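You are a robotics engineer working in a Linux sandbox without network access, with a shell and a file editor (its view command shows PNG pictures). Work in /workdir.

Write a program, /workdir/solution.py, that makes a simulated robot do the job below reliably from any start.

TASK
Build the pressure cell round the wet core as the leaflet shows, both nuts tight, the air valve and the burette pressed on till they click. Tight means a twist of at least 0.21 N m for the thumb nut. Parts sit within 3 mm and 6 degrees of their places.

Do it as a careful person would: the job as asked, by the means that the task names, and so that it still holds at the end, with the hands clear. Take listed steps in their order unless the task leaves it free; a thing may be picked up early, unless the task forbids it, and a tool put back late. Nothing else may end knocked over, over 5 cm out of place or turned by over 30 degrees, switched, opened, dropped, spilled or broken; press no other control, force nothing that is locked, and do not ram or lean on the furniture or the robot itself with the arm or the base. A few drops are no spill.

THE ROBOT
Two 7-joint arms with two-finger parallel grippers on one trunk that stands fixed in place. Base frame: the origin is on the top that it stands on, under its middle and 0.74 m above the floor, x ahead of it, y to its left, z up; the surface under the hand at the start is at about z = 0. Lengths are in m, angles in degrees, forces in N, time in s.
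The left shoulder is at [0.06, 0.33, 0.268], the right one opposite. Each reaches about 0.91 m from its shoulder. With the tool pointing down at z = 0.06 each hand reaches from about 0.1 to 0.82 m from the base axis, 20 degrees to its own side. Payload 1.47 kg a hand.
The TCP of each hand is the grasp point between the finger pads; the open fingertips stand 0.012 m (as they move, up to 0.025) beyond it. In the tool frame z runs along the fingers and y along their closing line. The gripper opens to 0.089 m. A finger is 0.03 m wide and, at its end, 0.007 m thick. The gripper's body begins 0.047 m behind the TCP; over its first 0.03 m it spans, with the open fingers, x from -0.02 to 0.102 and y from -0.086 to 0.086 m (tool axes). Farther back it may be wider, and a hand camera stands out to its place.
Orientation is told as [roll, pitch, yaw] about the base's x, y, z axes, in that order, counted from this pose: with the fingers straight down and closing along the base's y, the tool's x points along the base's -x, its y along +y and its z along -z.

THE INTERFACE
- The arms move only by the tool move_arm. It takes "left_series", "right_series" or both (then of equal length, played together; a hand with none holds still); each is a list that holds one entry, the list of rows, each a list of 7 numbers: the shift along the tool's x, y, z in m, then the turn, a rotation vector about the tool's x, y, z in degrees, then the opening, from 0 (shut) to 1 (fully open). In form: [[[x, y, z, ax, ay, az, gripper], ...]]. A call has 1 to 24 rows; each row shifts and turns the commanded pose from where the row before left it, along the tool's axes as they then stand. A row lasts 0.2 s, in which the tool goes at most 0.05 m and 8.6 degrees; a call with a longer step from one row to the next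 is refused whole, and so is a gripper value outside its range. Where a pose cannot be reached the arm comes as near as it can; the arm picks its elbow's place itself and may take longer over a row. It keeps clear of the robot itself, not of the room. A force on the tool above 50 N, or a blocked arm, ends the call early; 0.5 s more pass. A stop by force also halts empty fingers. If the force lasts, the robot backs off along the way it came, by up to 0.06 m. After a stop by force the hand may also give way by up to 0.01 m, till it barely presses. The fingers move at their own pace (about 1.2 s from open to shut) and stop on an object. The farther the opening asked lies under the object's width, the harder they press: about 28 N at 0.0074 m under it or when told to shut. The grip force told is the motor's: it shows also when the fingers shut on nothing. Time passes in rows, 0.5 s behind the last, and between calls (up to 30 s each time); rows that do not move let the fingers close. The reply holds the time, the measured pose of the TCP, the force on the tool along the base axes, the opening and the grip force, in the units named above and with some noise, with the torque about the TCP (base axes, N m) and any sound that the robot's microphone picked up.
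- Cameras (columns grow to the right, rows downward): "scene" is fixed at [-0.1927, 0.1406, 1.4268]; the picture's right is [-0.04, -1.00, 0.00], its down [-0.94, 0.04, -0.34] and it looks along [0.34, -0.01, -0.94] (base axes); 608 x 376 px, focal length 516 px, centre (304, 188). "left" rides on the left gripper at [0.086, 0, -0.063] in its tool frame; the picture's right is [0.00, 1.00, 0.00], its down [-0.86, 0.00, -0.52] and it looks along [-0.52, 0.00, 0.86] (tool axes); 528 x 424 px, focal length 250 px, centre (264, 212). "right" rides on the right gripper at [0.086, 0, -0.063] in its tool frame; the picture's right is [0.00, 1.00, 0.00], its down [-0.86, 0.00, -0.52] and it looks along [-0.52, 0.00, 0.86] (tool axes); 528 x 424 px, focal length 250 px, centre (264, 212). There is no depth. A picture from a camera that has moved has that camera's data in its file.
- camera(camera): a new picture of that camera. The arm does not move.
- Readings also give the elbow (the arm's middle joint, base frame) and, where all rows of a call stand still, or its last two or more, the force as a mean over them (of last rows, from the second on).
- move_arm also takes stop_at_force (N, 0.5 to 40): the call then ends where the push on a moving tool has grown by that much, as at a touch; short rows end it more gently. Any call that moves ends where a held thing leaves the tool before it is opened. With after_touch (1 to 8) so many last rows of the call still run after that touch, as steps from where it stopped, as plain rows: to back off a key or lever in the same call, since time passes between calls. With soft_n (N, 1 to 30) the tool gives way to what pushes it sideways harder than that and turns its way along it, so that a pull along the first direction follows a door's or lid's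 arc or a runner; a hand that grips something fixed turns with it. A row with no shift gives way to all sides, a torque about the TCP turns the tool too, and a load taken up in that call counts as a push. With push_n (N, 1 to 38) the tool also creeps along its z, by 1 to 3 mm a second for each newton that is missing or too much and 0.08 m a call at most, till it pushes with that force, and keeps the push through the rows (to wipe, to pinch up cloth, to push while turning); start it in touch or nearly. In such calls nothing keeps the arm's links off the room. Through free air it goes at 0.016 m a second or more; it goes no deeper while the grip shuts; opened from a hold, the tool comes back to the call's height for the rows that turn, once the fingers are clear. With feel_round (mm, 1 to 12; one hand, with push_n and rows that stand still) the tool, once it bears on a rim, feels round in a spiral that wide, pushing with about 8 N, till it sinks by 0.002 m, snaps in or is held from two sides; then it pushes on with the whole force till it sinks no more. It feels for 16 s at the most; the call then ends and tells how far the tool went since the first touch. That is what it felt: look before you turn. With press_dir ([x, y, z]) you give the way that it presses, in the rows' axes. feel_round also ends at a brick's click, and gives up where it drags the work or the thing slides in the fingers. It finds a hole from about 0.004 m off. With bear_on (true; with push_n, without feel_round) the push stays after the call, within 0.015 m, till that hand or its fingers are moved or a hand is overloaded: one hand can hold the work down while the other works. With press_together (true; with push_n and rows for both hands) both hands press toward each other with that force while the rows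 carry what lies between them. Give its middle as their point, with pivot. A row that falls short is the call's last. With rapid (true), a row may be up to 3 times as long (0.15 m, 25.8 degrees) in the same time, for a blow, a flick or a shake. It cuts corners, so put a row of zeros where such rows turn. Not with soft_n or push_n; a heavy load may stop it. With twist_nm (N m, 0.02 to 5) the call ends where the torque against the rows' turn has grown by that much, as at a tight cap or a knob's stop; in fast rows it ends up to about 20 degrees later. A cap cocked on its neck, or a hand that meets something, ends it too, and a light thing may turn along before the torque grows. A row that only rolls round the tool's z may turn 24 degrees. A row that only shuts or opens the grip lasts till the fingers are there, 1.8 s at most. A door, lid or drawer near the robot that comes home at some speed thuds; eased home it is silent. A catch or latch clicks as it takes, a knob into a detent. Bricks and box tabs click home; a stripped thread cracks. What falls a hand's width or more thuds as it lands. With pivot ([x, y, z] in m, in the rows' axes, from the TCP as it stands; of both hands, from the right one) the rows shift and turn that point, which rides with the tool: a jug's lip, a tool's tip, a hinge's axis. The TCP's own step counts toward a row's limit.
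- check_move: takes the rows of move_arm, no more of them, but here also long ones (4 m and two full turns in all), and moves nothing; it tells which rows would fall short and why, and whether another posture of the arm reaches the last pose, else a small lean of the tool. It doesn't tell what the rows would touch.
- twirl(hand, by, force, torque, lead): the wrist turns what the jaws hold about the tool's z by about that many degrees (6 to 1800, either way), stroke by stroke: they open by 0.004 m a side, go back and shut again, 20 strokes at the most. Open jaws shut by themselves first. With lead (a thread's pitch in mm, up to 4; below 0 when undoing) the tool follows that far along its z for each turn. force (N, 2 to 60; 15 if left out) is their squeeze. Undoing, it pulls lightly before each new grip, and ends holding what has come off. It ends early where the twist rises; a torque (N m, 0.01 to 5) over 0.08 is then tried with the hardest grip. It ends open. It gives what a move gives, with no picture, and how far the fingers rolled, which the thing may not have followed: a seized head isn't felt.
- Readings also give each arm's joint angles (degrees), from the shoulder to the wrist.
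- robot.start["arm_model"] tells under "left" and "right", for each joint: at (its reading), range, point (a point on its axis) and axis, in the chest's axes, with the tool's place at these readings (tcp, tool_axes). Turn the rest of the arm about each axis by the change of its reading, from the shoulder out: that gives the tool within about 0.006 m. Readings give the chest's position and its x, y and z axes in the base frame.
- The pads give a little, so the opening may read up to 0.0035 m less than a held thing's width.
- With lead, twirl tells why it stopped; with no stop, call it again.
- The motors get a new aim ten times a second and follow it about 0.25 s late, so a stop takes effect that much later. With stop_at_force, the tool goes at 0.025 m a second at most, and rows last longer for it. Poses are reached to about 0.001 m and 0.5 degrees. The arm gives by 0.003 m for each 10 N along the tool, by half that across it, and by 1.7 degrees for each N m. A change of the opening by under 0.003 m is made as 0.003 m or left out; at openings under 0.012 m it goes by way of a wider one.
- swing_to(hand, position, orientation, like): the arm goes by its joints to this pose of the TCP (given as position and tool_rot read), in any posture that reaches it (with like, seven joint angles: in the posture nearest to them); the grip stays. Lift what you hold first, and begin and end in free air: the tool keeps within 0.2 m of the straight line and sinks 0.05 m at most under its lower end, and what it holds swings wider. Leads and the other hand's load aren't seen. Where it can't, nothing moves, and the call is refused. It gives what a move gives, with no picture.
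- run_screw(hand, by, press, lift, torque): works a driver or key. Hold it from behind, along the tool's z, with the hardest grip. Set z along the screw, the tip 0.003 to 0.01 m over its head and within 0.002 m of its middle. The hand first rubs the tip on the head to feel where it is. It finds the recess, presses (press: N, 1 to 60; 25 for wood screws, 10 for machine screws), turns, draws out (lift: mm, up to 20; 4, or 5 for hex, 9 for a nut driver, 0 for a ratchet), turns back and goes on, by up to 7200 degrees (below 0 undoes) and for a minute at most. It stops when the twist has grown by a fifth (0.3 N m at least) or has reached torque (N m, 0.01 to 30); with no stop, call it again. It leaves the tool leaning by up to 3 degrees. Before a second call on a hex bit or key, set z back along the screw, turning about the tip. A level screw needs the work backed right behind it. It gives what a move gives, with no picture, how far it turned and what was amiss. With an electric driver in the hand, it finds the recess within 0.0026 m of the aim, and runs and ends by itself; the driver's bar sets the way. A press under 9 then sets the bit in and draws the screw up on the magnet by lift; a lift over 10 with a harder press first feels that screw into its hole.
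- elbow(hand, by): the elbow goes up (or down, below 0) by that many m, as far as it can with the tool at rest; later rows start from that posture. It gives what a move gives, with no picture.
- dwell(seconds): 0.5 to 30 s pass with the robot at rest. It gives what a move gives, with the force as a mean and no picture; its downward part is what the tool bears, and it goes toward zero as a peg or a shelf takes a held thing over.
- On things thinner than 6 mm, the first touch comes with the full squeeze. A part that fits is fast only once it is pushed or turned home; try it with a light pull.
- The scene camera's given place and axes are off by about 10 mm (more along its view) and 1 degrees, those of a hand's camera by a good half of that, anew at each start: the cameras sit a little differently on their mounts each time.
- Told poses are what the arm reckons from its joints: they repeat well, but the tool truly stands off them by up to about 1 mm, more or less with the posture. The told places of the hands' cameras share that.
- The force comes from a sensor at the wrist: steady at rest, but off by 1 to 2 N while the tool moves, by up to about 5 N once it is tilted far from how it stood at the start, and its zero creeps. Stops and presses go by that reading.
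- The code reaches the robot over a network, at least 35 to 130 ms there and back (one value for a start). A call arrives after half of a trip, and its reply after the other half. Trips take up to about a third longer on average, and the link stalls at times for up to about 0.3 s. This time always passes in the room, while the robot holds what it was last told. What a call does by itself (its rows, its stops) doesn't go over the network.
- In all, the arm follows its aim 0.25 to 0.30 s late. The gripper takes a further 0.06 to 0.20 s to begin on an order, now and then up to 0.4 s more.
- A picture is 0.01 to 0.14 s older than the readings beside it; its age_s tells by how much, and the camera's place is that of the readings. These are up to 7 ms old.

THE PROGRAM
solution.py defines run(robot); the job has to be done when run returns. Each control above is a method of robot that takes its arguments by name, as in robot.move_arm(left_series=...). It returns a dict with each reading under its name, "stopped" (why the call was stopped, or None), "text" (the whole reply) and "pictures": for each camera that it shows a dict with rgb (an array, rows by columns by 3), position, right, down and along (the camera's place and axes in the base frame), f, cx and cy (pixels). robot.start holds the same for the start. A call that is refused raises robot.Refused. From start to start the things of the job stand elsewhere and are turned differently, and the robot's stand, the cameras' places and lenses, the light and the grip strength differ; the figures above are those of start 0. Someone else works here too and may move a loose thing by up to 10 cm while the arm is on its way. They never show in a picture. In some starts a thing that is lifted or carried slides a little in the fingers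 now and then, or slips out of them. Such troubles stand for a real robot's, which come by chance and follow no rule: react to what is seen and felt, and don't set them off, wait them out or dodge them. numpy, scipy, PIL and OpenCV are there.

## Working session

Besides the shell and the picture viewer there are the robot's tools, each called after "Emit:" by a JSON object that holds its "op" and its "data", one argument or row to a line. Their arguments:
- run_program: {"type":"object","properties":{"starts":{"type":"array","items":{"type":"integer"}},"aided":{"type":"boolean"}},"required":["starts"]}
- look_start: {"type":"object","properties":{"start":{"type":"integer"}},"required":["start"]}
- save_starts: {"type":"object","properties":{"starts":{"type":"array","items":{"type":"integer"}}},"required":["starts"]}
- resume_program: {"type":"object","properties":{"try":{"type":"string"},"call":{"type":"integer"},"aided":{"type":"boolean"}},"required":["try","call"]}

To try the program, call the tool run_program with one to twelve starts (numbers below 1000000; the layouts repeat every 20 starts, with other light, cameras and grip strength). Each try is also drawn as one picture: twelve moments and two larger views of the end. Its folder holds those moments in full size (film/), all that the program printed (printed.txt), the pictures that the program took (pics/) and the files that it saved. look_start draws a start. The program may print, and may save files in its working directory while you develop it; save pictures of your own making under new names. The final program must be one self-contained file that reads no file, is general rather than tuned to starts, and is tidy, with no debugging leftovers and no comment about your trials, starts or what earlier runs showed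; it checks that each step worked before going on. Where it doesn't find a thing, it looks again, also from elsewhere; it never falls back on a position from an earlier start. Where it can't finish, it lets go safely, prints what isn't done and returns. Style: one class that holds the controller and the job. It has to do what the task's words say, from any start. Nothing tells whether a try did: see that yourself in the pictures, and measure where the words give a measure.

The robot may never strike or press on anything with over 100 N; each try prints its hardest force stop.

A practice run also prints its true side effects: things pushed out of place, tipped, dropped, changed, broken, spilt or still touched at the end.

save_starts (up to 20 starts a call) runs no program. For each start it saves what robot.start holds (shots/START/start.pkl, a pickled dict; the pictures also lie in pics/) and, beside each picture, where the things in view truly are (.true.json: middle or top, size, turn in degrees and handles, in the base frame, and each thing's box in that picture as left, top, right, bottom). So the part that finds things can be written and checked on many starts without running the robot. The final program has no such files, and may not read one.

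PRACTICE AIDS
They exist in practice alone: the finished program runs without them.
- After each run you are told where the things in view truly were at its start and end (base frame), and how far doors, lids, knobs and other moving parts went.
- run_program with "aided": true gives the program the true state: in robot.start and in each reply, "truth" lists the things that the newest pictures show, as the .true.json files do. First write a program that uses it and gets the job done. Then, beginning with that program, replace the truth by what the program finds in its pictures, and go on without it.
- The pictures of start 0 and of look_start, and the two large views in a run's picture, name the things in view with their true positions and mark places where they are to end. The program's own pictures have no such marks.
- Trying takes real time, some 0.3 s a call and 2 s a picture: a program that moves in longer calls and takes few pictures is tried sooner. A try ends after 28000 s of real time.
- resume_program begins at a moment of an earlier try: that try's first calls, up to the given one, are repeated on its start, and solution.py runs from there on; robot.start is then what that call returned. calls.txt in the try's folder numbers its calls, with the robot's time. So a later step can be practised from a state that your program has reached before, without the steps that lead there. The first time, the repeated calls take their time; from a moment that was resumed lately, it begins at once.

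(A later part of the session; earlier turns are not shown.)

```bash
cd /workdir && cat src/f_see.py src/g_find.py
```

```text
    # ------------------------------------------------------------ pictures

    @staticmethod
    def paints(rgb):
        """The paints that each pixel may show."""
        logs = np.log(cv2.GaussianBlur(rgb.astype(np.float32), (0, 0), 0.7) + 6)
        light, hue = logs[..., 1], logs[..., ::2] - logs[..., 1:2]
        greenish = hue[(hue[..., 0] < 0) & (hue[..., 1] < -0.12) & (light > 3.7)]
        usual = np.median(greenish, 0) if len(greenish) else np.array([-0.1, -0.3])
        for spread in (0.08, 0.04):
            near = greenish[length(greenish - usual) < spread]
            usual = np.median(near, 0) if len(near) else usual
        hue -= usual
        level, size = light, light.shape[::-1]
        for _ in range(2):
            weight = ((length(hue) < 0.06) & (abs(light - level) < 0.15)).astype(np.float32)
            small = cv2.resize(np.dstack([weight * light, weight]), None, fx=1 / 8, fy=1 / 8,
                               interpolation=cv2.INTER_AREA)
            sums = cv2.GaussianBlur(small, (0, 0), 2.5) + 0.02 * cv2.GaussianBlur(small, (0, 0), 12)
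            sums += 1e-4 * small.mean((0, 1)) + 1e-9
            level = cv2.resize(sums[..., 0] / sums[..., 1], size)
        tones = np.dstack([light - level, hue])
        result = np.where((length(hue) < 0.065) & (abs(tones[..., 0]) < 0.45), TABLE, ANY)
        for paint, ranges in TONES.items():
            result += paint * ((cv2.inRange(tones, *np.transpose(ranges)) > 0) & (result != TABLE))
        return result.astype(np.uint16)

    def make_view(self, name, picture):
        rgb = np.asarray(picture["rgb"], np.uint8)
        view = SimpleNamespace(name=name, rgb=rgb, frame=self.camera_pose(picture), f=picture["f"], fingers=[],
                               centre=np.array([picture["cx"], picture["cy"]]) - 0.5, paints=self.paints(rgb))
        if name in HANDS:
            view.frame = self.tool(name)
            view.fingers = [(view.frame, self.finger_shape(min(self.width(name), FULL_OPENING)))]
        balls = [self.arm_balls(hand, self.joints(hand)[None], FULL_OPENING) for hand in HANDS]
        view.balls = np.vstack([np.c_[middles[0], radii][:ARM_BALLS - 4 if hand == name else None]
                                for hand, (middles, radii) in zip(HANDS, balls)])
        return view

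    def look(self, hand):
        self.views.append(self.make_view(hand, self.robot.camera(camera=hand)["pictures"][hand]))
        return self.views[-1]

    def camera(self, view):
        return view.frame @ self.arms[view.name].mount if view.name in HANDS else view.frame

    def project(self, view, points):
        """Pixel places and depths of points."""
        camera = self.camera(view)
        local = (points - camera[:3, 3]) @ camera[:3, :3]
        depth = np.maximum(local[..., 2], 1e-3)
        return view.f * local[..., :2] / depth[..., None] + view.centre, depth

    @staticmethod
    def outline(shape, eye, pitch):
        """Points at this pitch, and their tangents, on the edges and flanks of a shape as an eye sees it."""
        points, tangents = [], []

        def line(a, b):
            count = int(length(b - a) / pitch)
            points.append(a + np.outer((np.arange(count) + 0.5) / max(count, 1), b - a))
            tangents.append(np.tile(b - a, (count, 1)))

        for middle, half, bore, _ in shape:
            if bore is None:
                for axis, signs in product(range(3), product((-1, 1), repeat=2)):
                    line(*(middle + half * np.insert(signs, axis, end) for end in (-1, 1)))
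                continue
            for radius, z in product((half[0], bore), {round(-half[2], 3), round(half[2], 3)}):
                angles = np.linspace(0, 2 * np.pi, int(2 * np.pi * radius / pitch), endpoint=False)
                ring = np.c_[np.cos(angles), np.sin(angles), 0 * angles]
                points.append(middle + radius * ring + [0, 0, np.sign(z) * half[2]])
                tangents.append(np.cross([0, 0, 1], ring))
            away = (eye - middle)[:2]
            for side in (-1, 1) if length(away) > half[0] else ():
                angle = np.radians(heading(away)) + side * np.arccos(half[0] / length(away))
                line(*(middle + half * [np.cos(angle), np.sin(angle), end] for end in (-1, 1)))
        tangents = np.vstack(tangents)
        return np.vstack(points), tangents / length(tangents)[:, None]

    def edges(self, view, frame, shape, others, reach):
        """Looks for a body's edges within so many pixels of where they should show.

        Returns how far off they are, how sure that is, the points on the body,
        and by how many pixels they go across the edge for each metre that they move.
        """
        camera = self.camera(view)
        eye, local_eye = camera[:3, 3], (inverse(frame) @ camera)[:3, 3]
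        points, tangents = self.outline(shape, local_eye, 3 * max(length(local_eye), 0.08) / view.f)
        rays = carry(frame, points) - eye
        pixels, depths = self.project(view, eye + rays)
        shown = ((pixels > reach + 3) & (pixels < 2 * view.centre - reach - 3)).all(1)
        shown &= self.trace(eye, rays, [(frame, shape)], -0.0003)[0] >= 1
        shown &= self.trace(eye, rays, others, -0.0003)[0] >= 1
        shown &= self.trace(eye, rays, view.fingers, 0.0015)[0] >= 1
        if not shown.any():
            return np.zeros(0), np.zeros(0), np.zeros((0, 3)), np.zeros((0, 3))
        rays, pixels = rays[shown], pixels[shown]
        across = np.cross(rays, tangents[shown] @ frame[:3, :3].T) + 1e-12
        across /= length(across @ camera[:3, :2])[:, None]
        normals = across @ camera[:3, :2]

        steps = np.arange(-reach - 1, reach + 1.01, 0.5)
        profile = 0
        for aside in (-1, 0, 1):
            places = (pixels + aside * normals[:, ::-1] * [1, -1])[:, None] + steps[:, None] * normals[:, None]
            profile += cv2.remap(view.rgb, places.astype(np.float32), None, cv2.INTER_LINEAR).astype(float) / 3
        profile = np.sqrt(profile + 10)
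        steps, contrast = steps[2:-2], length(profile[:, 4:] - profile[:, :-4])
        peaks = np.pad((contrast[:, 1:-1] >= contrast[:, :-2]) & (contrast[:, 1:-1] >= contrast[:, 2:]), ((0, 0), (1, 1)))
        best = np.clip((peaks * contrast * np.exp(-2 * (steps / reach) ** 2)).argmax(1), 1, len(steps) - 2)
        before, top, after = (contrast[np.arange(len(best)), best + i] for i in (-1, 0, 1))
        offsets = steps[best] + 0.25 * (after - before) / np.maximum(2 * top - before - after, 1e-6)
        sure = peaks.any(1) * np.clip((top - 0.35) / 0.8, 0, 1)
        return np.clip(offsets, -reach, reach), sure, eye + rays, across * view.f / depths[shown, None]

    def fit(self, frame, shape, views, slack, reaches, others=(), pivot=None, calibrate=False):
        """Fits a body's edges to pictures; returns its pose and the share of its edges that are found.

        The slack tells how far it may shift (m) and turn (rad) about the axes of the pivot, which are
        the room's if none is given. With calibrate, the mounts of the hands' cameras are fitted along.
        """
        def slope(axes, points, pull):
            return np.c_[pull @ axes[:3, :3], np.cross(points - axes[:3, 3], pull) @ axes[:3, :3]]

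        pivot = pose(*frame[:3, 3]) if pivot is None else pivot
        slack = np.r_[slack, ([0.007] * 3 + [0.01] * 3) * 2 if calibrate else np.zeros(12)]
        total, share = np.zeros(18), 0.0
        for reach in reaches:
            rows = [np.zeros((0, 20))]
            for view in views:
                offsets, sure, *found = self.edges(view, frame, shape, others, reach)
                by_camera = [-slope(self.camera(view), *found) * (view.name == hand) for hand in HANDS]
                rows.append(np.c_[offsets, sure, np.hstack([slope(pivot, *found)] + by_camera) * slack])
            rows = np.vstack(rows)
            if len(rows) < 8:
                return frame, 0.0
            offsets, sure, slopes, step = rows[:, 0], rows[:, 1], rows[:, 2:], np.zeros(18)
            for _ in range(6):
                weights = 0.3 * sure / (1 + ((offsets - slopes @ step) / (0.25 * reach)) ** 2)
                step = np.linalg.solve(slopes.T * weights @ slopes + np.eye(18), slopes.T * weights @ offsets - total)
            share = np.mean((sure > 0.2) * (abs(offsets - slopes @ step) < 1))
            total += step
            body, *mounts = (nudge(part) for part in (step * slack).reshape(3, 6))
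            frame, pivot = pivot @ body @ inverse(pivot) @ frame, pivot @ body
            for hand, change in zip(HANDS, mounts):
                self.arms[hand].mount = self.arms[hand].mount @ change
        return frame, share

    # ------------------------------------------------------------- finding

    def uncovered(self, view, bodies):
        """A picture's paints, with nought where the robot or one of these bodies shows."""
        cover = np.zeros(view.paints.shape, np.uint8)
        angles = np.arange(12) * np.pi / 6
        ring = np.c_[np.cos(angles), np.sin(angles), 0 * angles]
        rims = np.vstack([ring + [0, 0, 1], ring - [0, 0, 1]])
        corners, globe = np.array(list(product((-1, 1), repeat=3))), np.vstack([ring, 0.7 * rims])
        clouds = [ball[:3] + 1.1 * ball[3] * np.vstack([globe, np.eye(3)[2], -np.eye(3)[2]]) for ball in view.balls]
        clouds += [carry(frame, middle + (half + 0.0015) * (corners if bore is None else rims))
                   for frame, shape in bodies + view.fingers for middle, half, bore, _ in shape]
        for cloud in clouds:
            pixels, depths = self.project(view, cloud)
            pixels = pixels[depths > 0.005]
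            if len(pixels) > 2:
                cv2.fillConvexPoly(cover, cv2.convexHull(np.round(pixels).astype(np.int32)), 1)
        return view.paints * (cover == 0)

    def sample(self, view, paints, points):
        pixels, depths = self.project(view, points)
        pixels[depths < 0.01] = -1
        return cv2.remap(paints, pixels.astype(np.float32), None, cv2.INTER_NEAREST)

    def spots(self, sights, shape, region):
        """Places in a region of the ground where the paints of a shape gather, the likeliest first."""
        wanted = sum({solid.paint for solid in shape} - {ANY})
        shown = np.array([self.sample(view, paints, GROUND + [0, 0, 0.008]) for view, paints in sights])
        looks = (shown > 0).sum(0) + 0.3
        share, foreign = (region * (shown & wanted > 0).sum(0) / looks) ** 1.5, (shown > TABLE).sum(0) / looks
        spread = 0.7 * length(shape[0].half[:2]) / CELL
        gathered = cv2.GaussianBlur(share, (0, 0), spread) - cv2.GaussianBlur(share, (0, 0), 2 * spread)
        peaks = (gathered == cv2.dilate(gathered, np.ones((7, 7)))) & (gathered > 0.003) & region
        gathered *= (1 - cv2.GaussianBlur(foreign, (0, 0), 3 * spread)) ** 4
        return GROUND[peaks][np.argsort(-gathered[peaks])]

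    def match(self, sights, frame, shape, span, mounted=False):
        """Slides a body over the table by up to a span; returns its best score, from 0 to 1, and that pose.

        The score asks for the body's paints within its outline and, unless it is mounted, for the table round it.
        """
        steps = np.linspace(-span, span, 9)
        shifts = np.array(list(product(steps, steps, [0])))
        corners = np.array([solid.middle + sign * solid.half for solid in shape for sign in (-1, 1)])
        middle = carry(frame, (corners.max(0) + corners.min(0))[None] / 2)[0]
        radius = 0.6 * length(np.ptp(corners, axis=0)) + 0.003
        lattice = np.array(list(product(np.linspace(-radius, radius, 40), repeat=2)))
        groups = [TABLE, *{solid.paint for solid in shape} - {ANY}]
        sums, areas = np.zeros((len(groups), 2, len(shifts))), np.zeros(len(groups))
        for view, paints in sights:
            eye = self.camera(view)[:3, 3]
            rays = middle - eye + lattice @ np.linalg.svd((middle - eye)[None])[2][1:]
            depths, wanted = self.trace(eye, rays, [(frame, shape)])
            points = eye + rays * np.where(wanted, depths, 1)[:, None]
            gap = cv2.distanceTransform((wanted == 0).reshape(40, 40).astype(np.uint8), cv2.DIST_L2, 3).ravel()
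            gap = gap * radius / 20 - 1.5 * length(middle - eye) / view.f
            wanted[(gap > 0) & (gap < 0.003 + radius / 10)] = TABLE
            for i, paint in enumerate(groups):
                if (wanted == paint).any():
                    shown = self.sample(view, paints, points[wanted == paint] + shifts[:, None])
                    sums[i] += (shown & paint > 0).mean(1), (shown > 0).mean(1)
                    areas[i] += shown.shape[1]
        powers = np.r_[not mounted, areas[1:] / max(areas[1:].sum(), 1)]
        scores = np.prod(((sums[:, 0] + 0.01) / (sums[:, 1] + 0.15)) ** powers[:, None], 0)
        return scores.max(), pose(*shifts[scores.argmax()]) @ frame

    def search(self, views, shape, rests, region, known, tries=4):
        """The best score and pose for a shape that lies in one of its resting poses in a region."""
        sights = [(view, self.uncovered(view, known)) for view in views]
        span, best = 0.003 + 0.35 * length(shape[0].half[:2]), (0.0, None)
        for spot in self.spots(sights, shape, region)[:tries]:
            ends = spot + np.array([[[0, 0, 0], [0, 0, height(shape)]]])
            ranks = [length(self.camera(view)[:3, 3] - spot) + (self.sample(view, paints, ends) == 0).sum()
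                     for view, paints in sights]
            near = [sights[i] for i in np.argsort(ranks)[:5]]
            found = max((self.match(near, pose(*spot) @ rest, shape, span) for rest in rests), key=first)
            for turn in (10, 6, 3):
                found = max((self.match(near, turned(found[1], yaw), shape, span * turn / 20)
                             for yaw in ((0, -turn, turn) if len(rests) > 1 else (0,))), key=first)
            frame, share = self.fit(found[1], shape, [view for view, _ in near],
                                    [span / 2, span / 2, 0, 0, 0, 0.1 * (len(rests) > 1)], (5, 4, 3, 2), known)
            best = max(best, (found[0] * share ** 0.5, frame), key=first)
        return best

    def map_table(self, views):
        """Notes where the table shows, and takes its far edges for walls."""
        seen = np.zeros(GROUND.shape[:2], np.uint8)
        for view in views:
            shown = self.sample(view, view.paints, GROUND) == TABLE
            seen |= cv2.morphologyEx(shown.astype(np.uint8), cv2.MORPH_OPEN, np.ones((5, 5)))
        _, labels, stats, _ = cv2.connectedComponentsWithStats(seen)
        seen &= stats[labels, 4] * CELL ** 2 > 0.01
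        if seen.any():
            self.table = cv2.fillConvexPoly(0 * seen, cv2.convexHull(cv2.findNonZero(seen)), 1) > 0
        free = [GROUND[seen > 0][:, :2]] + [view.balls[:, :2] + side * view.balls[:, 3:]
                                            for view in views for side in product((-0.7, 0.7), repeat=2)]
        corners = cv2.approxPolyDP(cv2.convexHull(np.vstack(free).astype(np.float32)), 0.005, True)[:, 0]
        sides = np.roll(corners, -1, 0) - corners
        normals = sides[:, ::-1] * [1, -1] / length(sides)[:, None]
        self.walls = [(normal, normal @ corner) for normal, corner in zip(normals, corners)
                      if -75 < heading(normal) < 115]

    def survey(self, places):
        """Looks at the table from high up; places that are shut off get a second chance as more is seen."""
        for _ in range(2):
            left = []
            for hand, x, y, bearing in places:
                if not self.look_at(hand, (x, y, 0), 0.47, bearing, 12):
                    left.append((hand, x, y, bearing))
                elif self.base is None:
                    self.map_table(self.views + [self.overview])
            places = left

    def find_fixed(self, name, shape, rest, least):
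        rests = [pose(yaw=yaw) @ rest for yaw in YAWS]
        for places in ((), WIDER_SURVEY):
            self.survey(places)
            score, frame = self.search(self.views, shape, rests, self.table, self.bodies(), 3)
            if score > least:
                return frame
        raise Unfinished(f"the {name} was not found")

    def learn_room(self):
        """Finds the table, the leaflet and the base, and on the base how the hands' cameras sit."""
        self.views = [self.make_view(hand, self.robot.start["pictures"][hand]) for hand in HANDS]
        self.map_table(self.views + [self.overview])
        self.survey(SURVEY)
        self.leaflet = self.find_fixed("leaflet", SHEET, pose(y=-0.08) @ SHEET_LEAN, 0.15)
        base = self.find_fixed("base", BASE, pose(-0.03), 0.25)
        self.map_table(self.views)
        self.base, self.floor, slack = base, 0.16, [0.01, 0.01, 0, 0, 0, 0.05]
        middle = (base @ pose(0.03, 0, 0.03))[:3, 3]
        for hand in sorted(HANDS, key=lambda hand: self.arms[hand].parked):
            bearing = heading(middle - self.arms[hand].shoulder)
            for turn, slant, distance in ((60, 30, 0.29), (140, 10, 0.27), (220, 40, 0.33), (300, 28, 0.29)):
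                self.look_at(hand, middle, distance, bearing + turn, slant)
        self.base, share = self.fit(base, BASE, self.views, slack, (14, 12, 10, 8, 6, 4, 3, 3, 2, 2), calibrate=True)
        if share < 0.55:
            raise Unfinished("the base could not be measured")
        self.leaflet = self.fit(self.leaflet, SHEET, self.views, slack, (8, 5, 3, 2))[0]
        self.map_table(self.views)

    @staticmethod
    def laid(kind):
        """The pose of a part that lies on its side, with its painted middle over the origin."""
        middle = 0.014 if kind is VALVE else 0.01 if kind is BURETTE else height(kind.shape) / 2
        return pose(z=kind.shape[0].half[0], pitch=90) @ pose(z=-middle)

    def rests(self, kind, tumbled):
        """The poses in which a part may lie about a spot on the table."""
        upright = [pose(yaw=yaw) for yaw in range(0, 180 if kind is HEAD else 1, 20)]
        lying = [pose(yaw=yaw) @ self.laid(kind) for yaw in range(0, 360, 20)]
        if not tumbled or kind in (HEAD, DISC, SLEEVE):
            return lying if kind is VALVE else upright
        flipped = [pose(z=height(kind.shape), roll=180)] if kind in (CORE, COLLAR, NUT) else []
        return upright + flipped + lying * (kind is not COLLAR)

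    def spot_parts(self):
        """Searches the present pictures for the parts whose places aren't known; returns those still missing."""
        for part in self.parts:
            if part.pose is None:
                region = self.table & (self.distance(GROUND, self.bodies()) > 0.002)
                score, frame = self.search(self.views, part.shape, self.rests(part.kind, part.tumbled),
                                           region, self.bodies(), 5)
                if score > 0.38:
                    part.pose = frame
                elif score > 0.15 and part.last is None:
                    part.last = frame[:3, 3]
        return [part for part in self.parts if part.pose is None]

    def find_parts(self, hand, wanted):
        """Looks for missing parts near where they last showed, and for the wanted ones over the whole table."""
        for place in (None, *SURVEY, *WIDER_SURVEY):
            if place and all(part.pose is not None for part in wanted):
                break
            self.survey([place] if place else [])
            for part in self.spot_parts():
                for turn in (180, 90, 270) if part.last is not None else ():
                    bearing = heading(part.last - self.arms[hand].shoulder) + turn
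                    if part.pose is None and any(self.look_at(each, part.last * [1, 1, 0], 0.33, bearing, 25)
                                                 for each in (hand, self.other(hand))):
                        self.spot_parts()
                part.last = None

    def lose(self, part, place, tumbled=False):
        """Notes that a part is no longer where it was, so that the pictures taken so far don't count."""
        part.pose, part.last, part.tumbled = None, place[:3, 3], part.tumbled or tumbled
        self.views = [] if tumbled else self.views[-1:]

    def recheck(self, view):
        """Checks that the loose parts in a picture are still where they were."""
        for part in self.parts:
            if part.pose is None or part.seated or part.grasp is not None:
                continue
            paints = self.uncovered(view, self.bodies([part]))
            marks = carry(part.pose, np.array([solid.middle + solid.half * side for solid in part.shape
                                               for side in product((-1, 1), repeat=3)]))
            if (self.sample(view, paints, marks[None]) > 0).mean() > 0.7:
                if self.match([(view, paints)], part.pose, part.shape, 0.008)[0] < 0.12:
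                    self.lose(part, part.pose)

    def measure(self, part, views, across, up, reaches):
        """Measures a part that stands or lies still anew; returns the share of its edges that are found."""
        slack = [across, across, up, 0, 0, 30 * across * (part.kind is HEAD or not self.stance(part.pose))]
        pivot = pose(*(part.pose @ pose(z=part.kind.pinch))[:3, 3])
        part.pose, share = self.fit(part.pose, part.shape, views, slack, reaches, self.bodies([part]), pivot)
        return share
```

```bash
cd /workdir && cat src/h_job.py src/z_run.py src/x_dev.py src/dev.py
```

```text
    # ------------------------------------------------------------ handling

    def holds(self, hand, part):
        return abs(self.width(hand) - part.kind.width) < 0.003 + 0.05 * part.kind.width

    def in_reach(self, hand, goal):
        series = [np.array(self.rows_to(hand, goal, 0.02), float).tolist()]
        return "fall short" not in self.robot.check_move(**{hand + "_series": series})["text"]

    def approach(self, hand, part, style, posture):
        """Brings the open fingers round a part, looking at it on the way; False where that comes to nothing."""
        kind, planned, views = part.kind, part.pose, []
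        tool = self.grasp_pose(part, *style)
        if not self.travel(hand, posture, self.above(tool, kind)) or not self.in_reach(hand, tool):
            return False
        self.grip(hand, kind.wide)
        for lift in (0.06, 0, 0):
            views.append(self.look(hand))
            self.recheck(views[-1])
            if part.pose is None:
                return False
            share = self.measure(part, views[-2:], 0.003, 0.001 * (len(views) > 1), (7, 5, 3, 2))
            if share < 0.25 or length((part.pose - planned)[:3, 3]) > 0.012:
                self.lose(part, planned)
                return False
            tool = pose(z=lift) @ self.grasp_pose(part, *style)
            self.move(hand, tool, 0.005 if lift == 0 else 0.03, force=8 * (lift == 0), rest=2 * (lift > 0))
            if length((self.tool(hand) - tool)[:3, 3]) > 0.002:
                return False
        return True

    def pick(self, hand, part, style, posture):
        """Takes a part and lifts it; False where that comes to nothing."""
        arm, kind = self.arms[hand], part.kind
        if self.approach(hand, part, style, posture):
            self.grip(hand, 0)
            if self.holds(hand, part):
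                self.measure(part, [self.look(hand)], 0.001, 0, (5, 3, 2, 2))
                part.grasp, arm.load, self.views = inverse(self.tool(hand)) @ part.pose, part, []
                self.rise(hand, kind)
                return True
            self.grip(hand, kind.wide)
            self.lose(part, part.pose, tumbled=True)
        if arm.aim[2, 3] < 0.19:
            self.rise(hand, kind)
        return False

    def look_at_load(self, hand):
        """Takes a picture and measures in it how the held part sits in the fingers."""
        part, view = self.arms[hand].load, self.look(hand)
        held = view.frame @ part.grasp
        pivot = view.frame @ pose(*(part.grasp @ pose(z=part.kind.pinch))[:3, 3])
        spin = 0.02 * (part.kind is HEAD)
        slid = self.fit(held, part.shape, [view], [0.003, 0.0004, 0.003, 0.003, 0.08, spin],
                        (12, 9, 6, 4, 3, 2), pivot=pivot)[0]
        marks = np.array([[0, 0, 0], [0, 0, height(part.shape)]])
        if length(carry(slid, marks) - carry(held, marks)).max() < 0.0015:
            slid = self.fit(held, part.shape, [view], [0.0005, 0.0003, 0, 0, 0, spin], (3, 2, 2), pivot=pivot)[0]
        part.grasp = inverse(view.frame) @ slid
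        view.fingers.append((slid, part.shape))
        return view

    def proud(self, hand, goal):
        """How far the held part stands over its goal."""
        return (self.tool(hand) @ self.arms[hand].load.grasp - goal)[2, 3]

    def push_down(self, hand, way, force):
        return self.move(hand, pose(z=-way) @ self.arms[hand].aim, 0.002, force)

    def feel_round(self, hand, force):
        arm = self.arms[hand]
        self.play(hand, [[0] * 7] * 2, push_n=force, feel_round=3, press_dir=(-arm.aim[2, :3]).tolist())
        arm.aim = self.tool(hand)

    def insert(self, hand, part, goal):
        """Lowers the held part onto its seat; returns the seat as it was measured, or None."""
        kind, views, place = part.kind, [self.look_at_load(hand)], inverse(self.base) @ goal
        near = min(0.0025, kind.lead / 2) + 0.002 * (kind in CLICKING)
        for _ in range(3):
            self.move(hand, pose(z=kind.lead + 0.006) @ goal @ inverse(part.grasp), 0.03, rest=2)
            if not self.holds(hand, part):
                return None
            views = [views[0], self.look_at_load(hand)]
            goal = self.fit(self.base, BASE, views, [0.002, 0.002, 0.001, 0.001, 0.001, 0.005], (6, 4, 3, 2, 2),
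                            self.bodies(), pose(*goal[:3, 3]))[0] @ place
            tool = goal @ inverse(part.grasp)
            offset = self.settle(hand, pose(z=kind.lead + 0.003) @ tool)
            self.move(hand, pose(z=-0.004) @ offset @ tool, 0.002, force=4)
            if self.holds(hand, part) and self.proud(hand, goal) > near:
                if self.proud(hand, goal) > kind.lead - 0.003:
                    self.feel_round(hand, 10)
                else:
                    self.push_down(hand, self.proud(hand, goal) + 0.005, 12)
            if not self.holds(hand, part):
                return None
            if self.proud(hand, goal) < near and (kind not in CLICKING or self.press_home(hand)):
                return goal
            self.move(hand, pose(z=kind.lead + 0.006 - self.proud(hand, goal)) @ self.arms[hand].aim, 0.005)
        return None

    def press_home(self, hand):
        """Presses the held part on till it clicks."""
        self.clicked = False
        for force in (12, 18, 24, 30, 36):
            self.push_down(hand, 0.016, force)
            if self.clicked:
                self.push_down(hand, 0.012, force)
                break
        return self.clicked

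    def release(self, hand, frame):
        """Lets the held part go where it is, and draws back."""
        arm = self.arms[hand]
        part, arm.load = arm.load, None
        part.pose, part.grasp, self.views = frame, None, []
        self.grip(hand, part.kind.wide - 0.005)
        self.rise(hand, part.kind)

    def sits(self, hand, part, goal):
        """Checks in a new picture that a part is in its place on the base."""
        view, part.pose = self.look(hand), goal
        score = self.match([(view, self.uncovered(view, []))], goal, part.shape, 0.002, mounted=True)[0]
        share = self.measure(part, [view], 0.002, 0, (5, 3, 2))
        return score > 0.3 and share > 0.25 and length((part.pose - goal)[:3, 3]) < 0.003

    def deliver(self, hand, part, seat):
        """Takes the held part to its seat or, failing that, to a clear spot."""
        for goals in self.destinations(part, seat):
            for _, goal, posture in self.placings(hand, part, part.grasp, goals)[:9:3]:
                if not self.holds(hand, part):
                    break
                if not self.travel(hand, posture, self.above(goal @ inverse(part.grasp), part.kind)):
                    continue
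                if not self.in_reach(hand, goal @ inverse(part.grasp)):
                    continue
                if goal[2, 3] < seat[2, 3] - 0.001 or length((goal - seat)[:2, 3]) > 0.01:
                    self.look_at_load(hand)
                    self.move(hand, pose(z=0.015) @ goal @ inverse(part.grasp), 0.03)
                    self.push_down(hand, 0.025, 4)
                    if self.holds(hand, part):
                        return self.release(hand, goal)
                    break
                goal = self.insert(hand, part, goal)
                if goal is not None:
                    self.release(hand, goal)
                    part.seated = self.sits(hand, part, goal)
                    return part.seated or self.lose(part, goal, tumbled=True)
                self.rise(hand, part.kind)
                break
        if self.holds(hand, part):
            raise Unfinished(f"the {part.kind.name} could not be set down")
        place = self.tool(hand)
        self.release(hand, None)
        self.lose(part, place, tumbled=True)

    # ----------------------------------------------------------------- job

    def install(self, kind, place):
        """Puts one part of a kind in its place on the base."""
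        shunned, hand = set(), "left"
        for _ in range(10):
            parts = [part for part in self.parts if part.kind is kind and not part.seated]
            self.find_parts(hand, parts)
            part = min(parts, key=lambda part: part.pose is None)
            if part.pose is None:
                raise Unfinished(f"the {kind.name} was not found")
            hand, (yaw, *lean), posture = self.plan(part, self.base @ place, shunned)
            if self.pick(hand, part, (yaw, *lean), posture):
                self.deliver(hand, part, self.base @ place)
                shunned.clear()
            elif part.pose is not None:
                shunned |= {(hand, ((yaw + turn) % 360, *lean)) for turn in (-30, -15, 0, 15, 30)}
            if part.seated:
                return
        raise Unfinished(f"the {kind.name} would not go into its place")

    def twirl(self, nut, degrees):
        """Turns a nut on by up to so many degrees; returns how far the fingers went and whether it is tight."""
        tools = [self.grasp_pose(nut, yaw, 0, 0) for yaw in YAWS]
        rated = {hand: self.rate(hand, tools, nut, NUT.wide) for hand in HANDS}
        hand = max(HANDS, key=lambda hand: np.maximum(rated[hand][0], 0).mean() - 0.15 * self.arms[hand].parked)
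        merits, postures = rated[hand]
        best = np.argmax(merits - abs(postures[:, 6]) / 300)
        if not self.approach(hand, nut, (YAWS[best], 0, 0), postures[best]):
            raise Unfinished("a thumb nut could not be reached")
        rolled, stopped = 0, None
        while degrees - rolled > 20 and not stopped:
            self.reply = self.robot.twirl(hand=hand, by=degrees - rolled, force=20, torque=TIGHT, lead=THREAD_MM)
            rolled, stopped = rolled + abs(self.reply["fingers rolled"]), self.reply["stopped"]
        nut.pose = pose(z=-rolled / 360 * THREAD_MM / 1000) @ nut.pose
        self.arms[hand].aim = self.tool(hand)
        self.grip(hand, NUT.wide)
        self.rise(hand, NUT)
        return rolled, stopped

    def tighten(self):
        """Runs both nuts down evenly, so that the head stays level, till neither turns any more."""
        nuts = [part for part in self.parts if part.kind is NUT]
        for nut in nuts:
            self.twirl(nut, FREE_RUN)
        for _ in range(8):
            results = [self.twirl(nut, 200) for nut in nuts]
            if all(stopped and rolled < 90 for rolled, stopped in results):
                return
        raise Unfinished("the thumb nuts did not come tight")

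    def stand_back(self):
        """Sets down what is still held and draws both arms back."""
        for hand in sorted(HANDS, key=lambda hand: self.arms[hand].parked):
            part = self.arms[hand].load
            if part:
                self.push_down(hand, self.tool(hand)[2, 3], 4)
                self.release(hand, self.tool(hand) @ part.grasp)
            self.park(hand)

    def build(self):
        steps = [(f"fit the {kind.name}", self.install, kind, pose(x, 0, z)) for kind in KINDS for x, z in kind.seats]
        steps.insert(-len(CLICKING), ("tighten the thumb nuts", self.tighten))
        steps.insert(0, ("find the base", self.learn_room))
        try:
            while steps:
                _, action, *arguments = steps[0]
                action(*arguments)
                steps.pop(0)
        except (Unfinished, self.robot.Refused) as trouble:
            print(f"Stopped: {trouble}. Not done: {', '.join(step[0] for step in steps)}.")
        self.stand_back()


def run(robot):
    CellBuilder(robot).build()

import pickle,time,traceback,os
np.set_printoptions(precision=4,suppress=True,linewidth=200)
TR=open('trace.txt','w',buffering=1);DEPTH=[0];PICS=[];CTX=[]
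def say(*a): print('  '*DEPTH[0],*a,file=TR)
def short(x):
    if isinstance(x,SimpleNamespace): return x.kind.name if hasattr(x,'kind') else 'view%s'%getattr(x,'n','')
    if isinstance(x,Kind): return x.name
    if isinstance(x,np.ndarray): return 'P%s/%d'%(x[:3,3].round(4),round(np.degrees(np.arccos(np.clip(abs(x[2,2]),0,1))))) if x.shape==(4,4) else str(x.round(0).astype(int)) if x.shape==(7,) else 'arr'
    if isinstance(x,(tuple,list)): return '('+','.join(short(y) for y in x[:5])+')' if not isinstance(x,Solid) else 's'
    if isinstance(x,(float,np.floating)): return '%.4g'%x
    return str(x)[:60]
class Spy:
    def __init__(s,r): s.r=r;s.start=r.start;s.Refused=r.Refused;s.n=0;s.clock=r.start['clock'];s.truth=None
    def __getattr__(s,n):
        f=getattr(s.r,n)
        def g(**k):
            s.n+=1
            try: r=f(**k)
            except s.r.Refused as e:
                say('REFUSED',n,{a:np.round(b,2).tolist() if isinstance(b,list) else b for a,b in k.items() if 'series' not in a},e);raise
            s.clock=r.get('clock',s.clock);s.truth=r.get('truth',s.truth)
            h=k.get('hand') or ('left' if 'left_series' in k else 'right')
            o={a:b for a,b in k.items() if 'series' not in a and a not in('hand','press_dir')}
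            if n=='check_move' and 'every row' not in r['text']: say('CHECK',r['text'][:200])
            if n=='twirl' or (n=='move_arm' and (o or r['stopped'] or r.get('heard'))) or (n=='swing_to' and (r['stopped'] or r.get('heard'))):
                say('#%d'%s.n,n,o if n!='swing_to' else '',r[h+'_position'],r[h+'_tool_rot'],'w',r[h+'_gripper_width'],'F',r[h+'_wrist_force'],'M',r[h+'_moment'],{a:str(b)[:200 if 'feel' in a or n=='twirl' or 'push_n' in k else 45] for a,b in r.items() if not a.startswith(('left','right','chest','clock','truth','pictures','text','stopped in')) and b})
            return r
        return g
def traced(name):
    f=getattr(CellBuilder,name)
    def g(s,*a,**k):
        quiet=name in('measure','proud','holds','settle','grip','sits','plan','lose','look_at_load','look_at','travel','park')
        if not quiet: say('>',name,short(list(a)),'t=%.0f #%d'%(s.robot.clock,s.robot.n));DEPTH[0]+=1;CTX.append(name)
        g0=s.arms[a[0]].load.grasp if name=='look_at_load' else None
        if name in('install','tighten'):
            pickle.dump({x:y for x,y in vars(s).items() if x not in('robot','parts','views','overview')}|{'parts':[dict(vars(p),kind=p.kind.name,shape=None) for p in s.parts]},open('state%d.pkl'%s.robot.n,'wb'))
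            print(name,short(list(a[:1])),'t=%.0f #%d'%(s.robot.clock,s.robot.n),end='; ')
        try: r=f(s,*a,**k)
        finally:
            if not quiet: DEPTH[0]-=1;CTX.pop()
        if g0 is not None:
            g1=s.arms[a[0]].load.grasp;say('load',short(r),'shift',((g1-g0)[:3,3]*1000).round(2),'turn',Rotation.from_matrix(g1[:3,:3]@g0[:3,:3].T).as_rotvec(degrees=True).round(1))
        elif name=='measure': say('measure',short(list(a[:2])),short(a[0].pose),short(r))
        elif name in('travel','park','look_at'):
            if not r: say('FAILED',name,short(list(a)))
        elif quiet: say(name,short(list(a)),'=',short(r))
        elif r is not None: say('<',name,short(r))
        return r
    setattr(CellBuilder,name,g)
for _n in 'learn_room install tighten twirl find_parts plan pick approach deliver insert measure look_at_load settle press_home release sits lose travel park look_at stand_back feel_round'.split():
    if hasattr(CellBuilder,_n): traced(_n)
_look,_search,_proud,_fit,_match=CellBuilder.look,CellBuilder.search,CellBuilder.proud,CellBuilder.fit,CellBuilder.match
def look(s,h):
    v=_look(s,h);v.n=len(PICS);a=s.arms[h]
    PICS.append(dict(n=v.n,name=h,jpg=cv2.imencode('.png',v.rgb)[1],frame=v.frame,f=v.f,centre=v.centre,balls=v.balls,width=s.width(h),mount=a.mount,ctx='/'.join(CTX),call=s.robot.n,base=s.base,leaflet=s.leaflet,
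        parts=[(p.kind.name,p.pose,p.grasp,p.seated) for p in s.parts],truth=s.robot.truth))
    return v
def search(s,views,shape,*a):
    r=_search(s,views,shape,*a);say('search',[k.name for k in KINDS if k.shape is shape],len(views),short(r));return r
def proud(s,*a):
    r=_proud(s,*a);say('proud %.1f side'%(r*1000),((s.tool(a[0])@s.arms[a[0]].load.grasp-a[1])[:2,3]*1000).round(2));return r
def fit(s,frame,shape,*a,**k):
    r=_fit(s,frame,shape,*a,**k)
    if shape is BASE and s.base is not None: say('base fit',((r[0]-frame)[:3,3]*1000).round(2),'%.2f'%heading((r[0]@inverse(frame))[:,0]),'share %.2f'%r[1])
    return r
def match(s,*a,**k):
    r=_match(s,*a,**k)
    if k: say('match %.2f'%r[0])
    return r
CellBuilder.look,CellBuilder.search,CellBuilder.proud,CellBuilder.fit,CellBuilder.match=look,search,proud,fit,match
RESUME=None
def restore(robot,path):
    st=pickle.load(open(path,'rb'));c=CellBuilder.__new__(CellBuilder);K={k.name:k for k in KINDS}
    parts=[SimpleNamespace(**dict(p,kind=K[p['kind']],shape=K[p['kind']].shape)) for p in st.pop('parts')]
    vars(c).update(st,robot=robot,parts=parts,views=[]);robot.n=int(path.split('state')[-1][:-4]);return c
def run(robot):
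    robot=Spy(robot);t=time.process_time()
    try:
        if RESUME: resumed(restore(robot,RESUME))
        else: CellBuilder(robot).build()
    except Exception: traceback.print_exc();say(traceback.format_exc())
    print('END t=%.0f cpu=%.0f'%(robot.clock,time.process_time()-t));pickle.dump(PICS,open('pics.pkl','wb'))
import pickle,numpy as np,cv2,sys,time,os
np.set_printoptions(precision=4,suppress=True,linewidth=170)
FILES='a_head d_init b_geom c_move e_plan f_see g_find h_job'.split()
exec(''.join(open(f'/workdir/src/{f}.py').read() for f in FILES if os.path.exists(f'/workdir/src/{f}.py')))
def load(run):
    LOG,TR,start=pickle.load(open(f'/workdir/runs/{run}/log.pkl','rb'))
    c=CellBuilder(SimpleNamespace(start=start));V=[]
    for n in ('scene','left','right'):
        v=c.make_view(n,start['pictures'][n]);v.tag='start';v.truth=start.get('truth');V.append(v)
    for h,tag,r,p,T in LOG:
        c.reply=r;v=c.make_view(h,p);v.tag=tag;v.truth=T;v.reply=r;V.append(v)
    return c,V,TR
def draw(c,v,bodies,sc=2,crop=None,col=(255,0,255)):
    im=cv2.resize(v.rgb,None,fx=sc,fy=sc,interpolation=cv2.INTER_CUBIC);eye=c.camera(v)[:3,3];U=[]
    for F,sh in bodies:
        le=(inverse(F)@c.camera(v))[:3,3];P,_=c.outline(sh,le,3*max(length(le),0.08)/v.f);P=carry(F,P)
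        P=P[c.trace(eye,P-eye,list(bodies)+[f for f in v.fingers],-0.0003)[0]>=1];u=(c.project(v,P)[0]+0.5)*sc-0.5;U.append(u)
        for p in u[(abs(u)<5000).all(1)]: cv2.circle(im,(int(round(p[0])),int(round(p[1]))),1 if sc>2 else 0,col,-1)
    if crop:
        m=(U[0].min(0)+U[0].max(0))/2 if len(U[0]) else (264*sc,212*sc);im=cv2.getRectSubPix(im,crop,(float(round(m[0]))+0.5,float(round(m[1]))+0.5))
    return im
def sheet(ims,cols,out='/workdir/v/m.png'):
    ims=list(ims)
    while len(ims)%cols: ims.append(ims[0]*0)
    cv2.imwrite(out,np.vstack([np.hstack(ims[i:i+cols]) for i in range(0,len(ims),cols)])[:,:,::-1])
def truth_parts(TR):
    out=[]
    for t in TR:
        for k in KINDS:
            if k.name==t['name']:
                x,y,z=t['centre'];h=max(s.middle[2]+s.half[2] for s in k.shape)
                P=pose(x,y,t['foot_top_z'][0],t['yaw']) if t['tilt']<45 else pose(x,y,z,t['yaw'],90)@pose(z=-h/2)
                out.append(SimpleNamespace(kind=k,shape=k.shape,pose=P))
    return out
def truth_leaflet(TR):
    L=[t for t in TR if t['name']=='leaflet'][0];return pose(*L['centre'][:2],0,L['yaw'])@pose(y=-0.095)@SHEET_LEAN
K={k.name:k for k in KINDS}
def loadp(run):
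    import glob
    d=glob.glob(f'/workdir/runs/*{run}*')[-1] if not os.path.isdir(f'/workdir/runs/{run}') else f'/workdir/runs/{run}'
    P=pickle.load(open(d+'/pics.pkl','rb'));s=int(d.split('start')[-1])%20
    c=CellBuilder(SimpleNamespace(start=pickle.load(open(f'/workdir/shots/{s}/start.pkl','rb'))));V=[]
    for p in P:
        v=SimpleNamespace(**p);v.rgb=cv2.imdecode(p['jpg'],1);v.fingers=[(v.frame,c.finger_shape(min(v.width,FULL_OPENING)))];V.append(v)
    return c,V
def setto(c,v,state=None,paints=True):
    st=state or v
    c.arms[v.name].mount=v.mount if st.name!=v.name else st.mount;c.base=st.base;c.leaflet=st.leaflet
    if paints and not hasattr(v,'paints'): v.paints=c.paints(v.rgb)
    for p,(n,P,g,se) in zip(c.parts,st.parts): p.pose,p.grasp,p.seated=P,g,se
def overlay(c,V,i,sc=2,crop=None,after=True):
    v=V[i];setto(c,v,V[min(i+after,len(V)-1)],False);B=[]
    for p,(n,P,g,se) in zip(c.parts,v.parts):
        if p.grasp is not None: B.insert(0,(v.frame@p.grasp,p.shape))
        elif g is not None: B.insert(0,(v.frame@g,p.shape))
        elif p.pose is not None: B.append((p.pose,p.shape))
    if c.base is not None: B.append((c.base,BASE))
    im=draw(c,v,B,sc) if B else cv2.resize(v.rgb,None,fx=sc,fy=sc)
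    if crop: im=np.ascontiguousarray(im[int(crop[1]*sc):int(crop[3]*sc),int(crop[0]*sc):int(crop[2]*sc)])
    cv2.putText(im,f'{i} {v.name[0]} {v.ctx.split("/")[-1]}',(3,14),0,0.5,(255,255,0),1);return im
```

```bash
cd /workdir && ls v | head -50; ls runs/018_start60 runs/018_start63 runs/019_start60; cat src/ov.py; cat src/t14.py; cat src/t16.py | head -80; cat src/t5lib.py
```

```text
L039_left.png
L041_left.png
L043_left.png
L048_left.png
L051_left.png
L053_left.png
L058_left.png
L060_left.png
L062_left.png
L068_left.png
L070_left.png
L075_left.png
L078_left.png
L083_left.png
L085_left.png
L090_left.png
L092_left.png
L097_left.png
L100_left.png
L102_left.png
L107_left.png
L109_left.png
L111_left.png
L116_left.png
m.png
m1.png
m2.png
s41.png
s42.png
s44.png
s45.png
s46.png
s47.png
s48.png
s49.png
sheet0.png
sheet1.png
sheet2.png
sheet3.png
runs/018_start60:
calls.txt
film
film.png
pics
pics.pkl
printed.txt
solution.py
state333.pkl
state572.pkl
state598.pkl
state623.pkl
state648.pkl
state672.pkl
state696.pkl
state720.pkl
state744.pkl
state768.pkl
trace.txt

runs/018_start63:
calls.txt
film
film.png
pics
pics.pkl
printed.txt
solution.py
state170.pkl
state192.pkl
state218.pkl
state243.pkl
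trace.txt

runs/019_start60:
calls.txt
film
film.png
pics
pics.pkl
printed.txt
solution.py
trace.txt
from dev import *
# ov.py run views cols scale [crop x0,y0,x1,y1 | c] [raw]
c,V=loadp(sys.argv[1]);I=[]
for t in sys.argv[2].split(','):
    a=t.split('-');I+=range(int(a[0]),min(int(a[-1])+1,len(V)))
crop=None if len(sys.argv)<6 or sys.argv[5]=='n' else (144,110,384,330) if sys.argv[5]=='c' else eval(sys.argv[5])
if len(sys.argv)>6:
    import dev;dev.draw=lambda c,v,B,sc:cv2.resize(v.rgb,None,fx=sc,fy=sc,interpolation=cv2.INTER_CUBIC)
sheet([overlay(c,V,i,float(sys.argv[4]),crop) for i in I],int(sys.argv[3]))
from dev import *
import t5lib
for s in sys.argv[1:]:
    c,V,TR=t5lib.room(s);c.reply=dict(c.reply);print(s,[p.kind.name for p in c.spot_parts()]);tp=truth_parts(TR)
    for p in c.parts:
        if p.pose is None: p.pose=[q for q in tp if q.kind is p.kind and all(o.pose is None or length((o.pose-q.pose)[:2,3])>0.01 for o in c.parts)][0].pose
    for k in KINDS:
        for p,(x,z) in zip([p for p in c.parts if p.kind is k],k.seats):
            t=time.time();seat=c.base@pose(x,0,z)
            try:
                h,st,q,goals=c.plan(p,seat,set());T=c.grasp_pose(p,*st);pl=c.placings(h,p,inverse(T)@p.pose,goals);G=pl[0][1]@inverse(p.pose)@T
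                print('  ',k.name,p.pose[:2,3],h,st,round(c.rate(h,[T],p,k.width+APPROACH)[0][0],2),'->',goals[0][:3,3],len(pl),round(pl[0][0],2),'tz',round(G[2,2],2),round(time.time()-t,1))
            except Unfinished as e: print('  ',e,p.pose[:2,3])
            p.pose=seat;p.seated=True
from dev import *
c,V=loadp('019_start60');B0=pose(0.4135,0.1808,0,-135.1)
c2,V2=loadp('018_start60');M={h:[v.mount for v in V2 if v.name==h][-1] for h in HANDS};N={}
for h in HANDS:
  for sel in ([0,2,4,6,8,10,12,14],[0,6,8,10,12,14]):
    c.arms[h].mount=M[h];W=[v for v in V if v.name==h];W=[W[i] for i in sel]
    B,sh=c.fit(B0,BASE,W,[.01,.01,0,.002,.002,.05],(6,4,3,3,2,2,2),calibrate=True);N[h]=c.arms[h].mount;print(h,N[h][:3,3],N[h][:3,2],B[:3,3],B[:3,2])
for i,v in enumerate(V2):
    if v.ctx.endswith('pick'):
        k=[j for j,(a,b) in enumerate(zip(v.parts,V2[i+1].parts)) if b[2] is not None][0]
        for MM in (M,N):
            setto(c2,v,paints=False);c2.arms[v.name].mount=MM[v.name];p=c2.parts[k];out=[]
            for W in (V2[i-3:i-1],V2[i-2:i],V2[i-3:i]):
                p.pose=v.parts[k][1].copy();p.pose[2,3]=0;c2.measure(p,W,0.003,0.001,(7,5,3,2));out.append((inverse(v.frame)@p.pose)[:3,3]*1000*[1,1,0]+[0,0,p.pose[2,3]*1000])
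            sh=c2.measure(p,[v],0.003,0,(7,5,3,2,2));print(p.kind.name[-6:],np.round(out,1).tolist(),((inverse(v.frame)@p.pose)[:2,3]*1000).round(2),round(sh,2))
for i,v in enumerate(V2):
    if v.ctx.endswith('insert') and V2[i-1].ctx.endswith('insert'):
        k=[j for j,b in enumerate(v.parts) if b[2] is not None][0];setto(c2,v,paints=False);p=c2.parts[k];c2.arms[v.name].mount=N[v.name]
        for w in V2[i-1:i+1]: w.fingers.append((w.frame@p.grasp,p.shape))
        seat=v.frame@p.grasp;loc=(inverse(v.base)@seat)[:3,3];loc=np.array([round(loc[0]/STUD_X)*STUD_X,0,loc[2]]);piv=v.base@pose(*loc);out=[]
        for W,zs in ((V2[i-1:i+1],.001),(V2[i:i+1],.001),(V2[i:i+1],0),(V2[i-1:i],0)):
            F,sh=c2.fit(v.base,BASE,W,[.002,.002,zs,.001,.001,.005],(6,4,3,2,2),c2.bodies(),piv);out.append([*((inverse(v.frame)@(F@pose(*loc)-piv))[:3,3]*1000).round(1),round(sh,2)])
        print(p.kind.name[-6:],np.array(out).tolist())
from dev import *
class B(CellBuilder):
    def survey(s,p): s.views+=s.pend.pop(0) if s.pend else [];s.map_table(s.views+[s.overview])
    def look_at(s,*a):
        if s.cal: s.views.append(s.cal.pop(0))
    def search(s,*a):
        r=CellBuilder.search(s,*a);s.sc.append(float(round(r[0],2)));return r
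def room(s):
    c,V,TR=load(s if '_' in s else f'017_start{s}');c.__class__=B;c.pend=[[v for v in V if v.tag=='survey']];c.cal=[v for v in V if v.tag=='cal'];c.sc=[];c.reply=c.robot.start
    c.learn_room();return c,V,TR
```

View /workdir/start0/pics/000_scene.png

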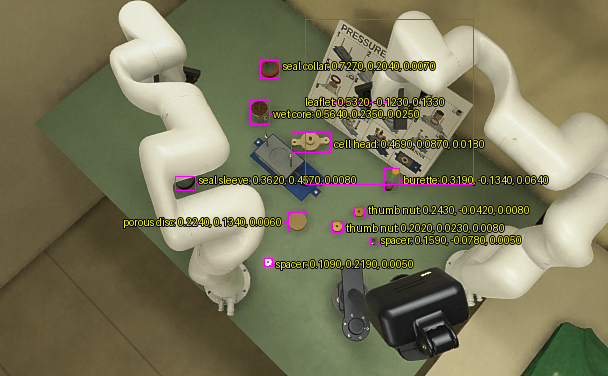

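```bash
cd /workdir && tail -40 src/x_exp.py; tail -30 runs/018_start63/trace.txt; head -5 runs/018_start60/calls.txt; grep -c . runs/018_start60/calls.txt; tail -3 runs/018_start60/calls.txt
```

```text
def run(robot):
    robot=Spy(robot);c=CellBuilder(robot)
    for h in HANDS:
        for q in ([0,-45,0,120,0,105,0],[0,-50,0,115,0,115,0],[0,-55,0,120,0,115,0],[0,-60,0,125,0,115,0],[0,-55,0,110,0,125,0],[0,-60,0,135,0,105,0],[0,-60,0,135,0,105,130],[0,-60,0,135,0,105,-130],[0,-45,0,120,0,105,0],[0,-50,0,100,0,100,0],[0,-60,0,100,0,90,0],[0,-60,0,110,0,110,0],[0,-70,0,120,0,110,0],[0,-45,0,120,0,105,0],[-45,-45,0,120,0,105,0],[0,-55,0,125,0,110,0]):
            q=np.array(q,float);T=c.chain(h,q[None])[0][0];ok=c.swing(h,q)
            print(h,q.astype(int),T[:3,3].round(2),ok,c.joints(h).round().astype(int) if ok else '')
    mid=np.array([0.392,0.16])
    for h in HANDS:
        for z,dx in ((0.3,0.05),(0.3,-0.05),(0.18,0)):
            goals=[pose(mid[0]+dx,mid[1]-dx,z,y)@DOWN for y in YAWS];Q=c.postures(h,goals)
            for j7 in ((-135,-45,45,135) if not dx else (-90,90)):
                i=np.nanargmin(abs(Q[:,6]-j7));c.swing(h,Q[i],goals[i]);c.look(h);c.move(h,goals[i],rest=2);c.look(h);say(h,c.joints(h))
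        c.swing(h,np.array([0,-45,0,120,0,105,0.]))
    pickle.dump(PICS,open('pics.pkl','wb'))
  File "solution.py", line 1208, in build
    action(*arguments)
    ~~~~~~^^^^^^^^^^^^
  File "solution.py", line 1251, in g
    try: r=f(s,*a,**k)
           ~^^^^^^^^^^
  File "solution.py", line 1148, in install
    self.find_parts(hand, parts)
    ~~~~~~~~~~~~~~~^^^^^^^^^^^^^
  File "solution.py", line 1251, in g
    try: r=f(s,*a,**k)
           ~^^^^^^^^^^
  File "solution.py", line 954, in find_parts
    for part in self.spot_parts():
                ~~~~~~~~~~~~~~~^^
  File "solution.py", line 940, in spot_parts
    score, frame = self.search(self.views, part.shape, self.rests(part.kind, part.tumbled),
                   ~~~~~~~~~~~^^^^^^^^^^^^^^^^^^^^^^^^^^^^^^^^^^^^^^^^^^^^^^^^^^^^^^^^^^^^^
                               region, self.bodies(), 5)
                               ^^^^^^^^^^^^^^^^^^^^^^^^^
  File "solution.py", line 1272, in search
    r=_search(s,views,shape,*a);say('search',[k.name for k in KINDS if k.shape is shape],len(views),short(r));return r
  File "solution.py", line 848, in search
    for spot in self.spots(sights, shape, region)[:tries]:
                ~~~~~~~~~~^^^^^^^^^^^^^^^^^^^^^^^
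  File "solution.py", line 807, in spots
    share, foreign = (region * (shown & wanted > 0).sum(0) / looks) ** 1.5, (shown > TABLE).sum(0) / looks
                                ~~~~~~^~~~~~~~
TypeError: ufunc 'bitwise_and' not supported for the input types, and the inputs could not be safely coerced to any supported types according to the casting rule ''safe''

1 1.7 s swing_to
2 2.6 s swing_to
3 3.6 s swing_to
4 4.6 s swing_to
5 5.4 s swing_to
463
461 574.7 s move_arm
462 575.6 s move_arm
463 575.7 s camera
```

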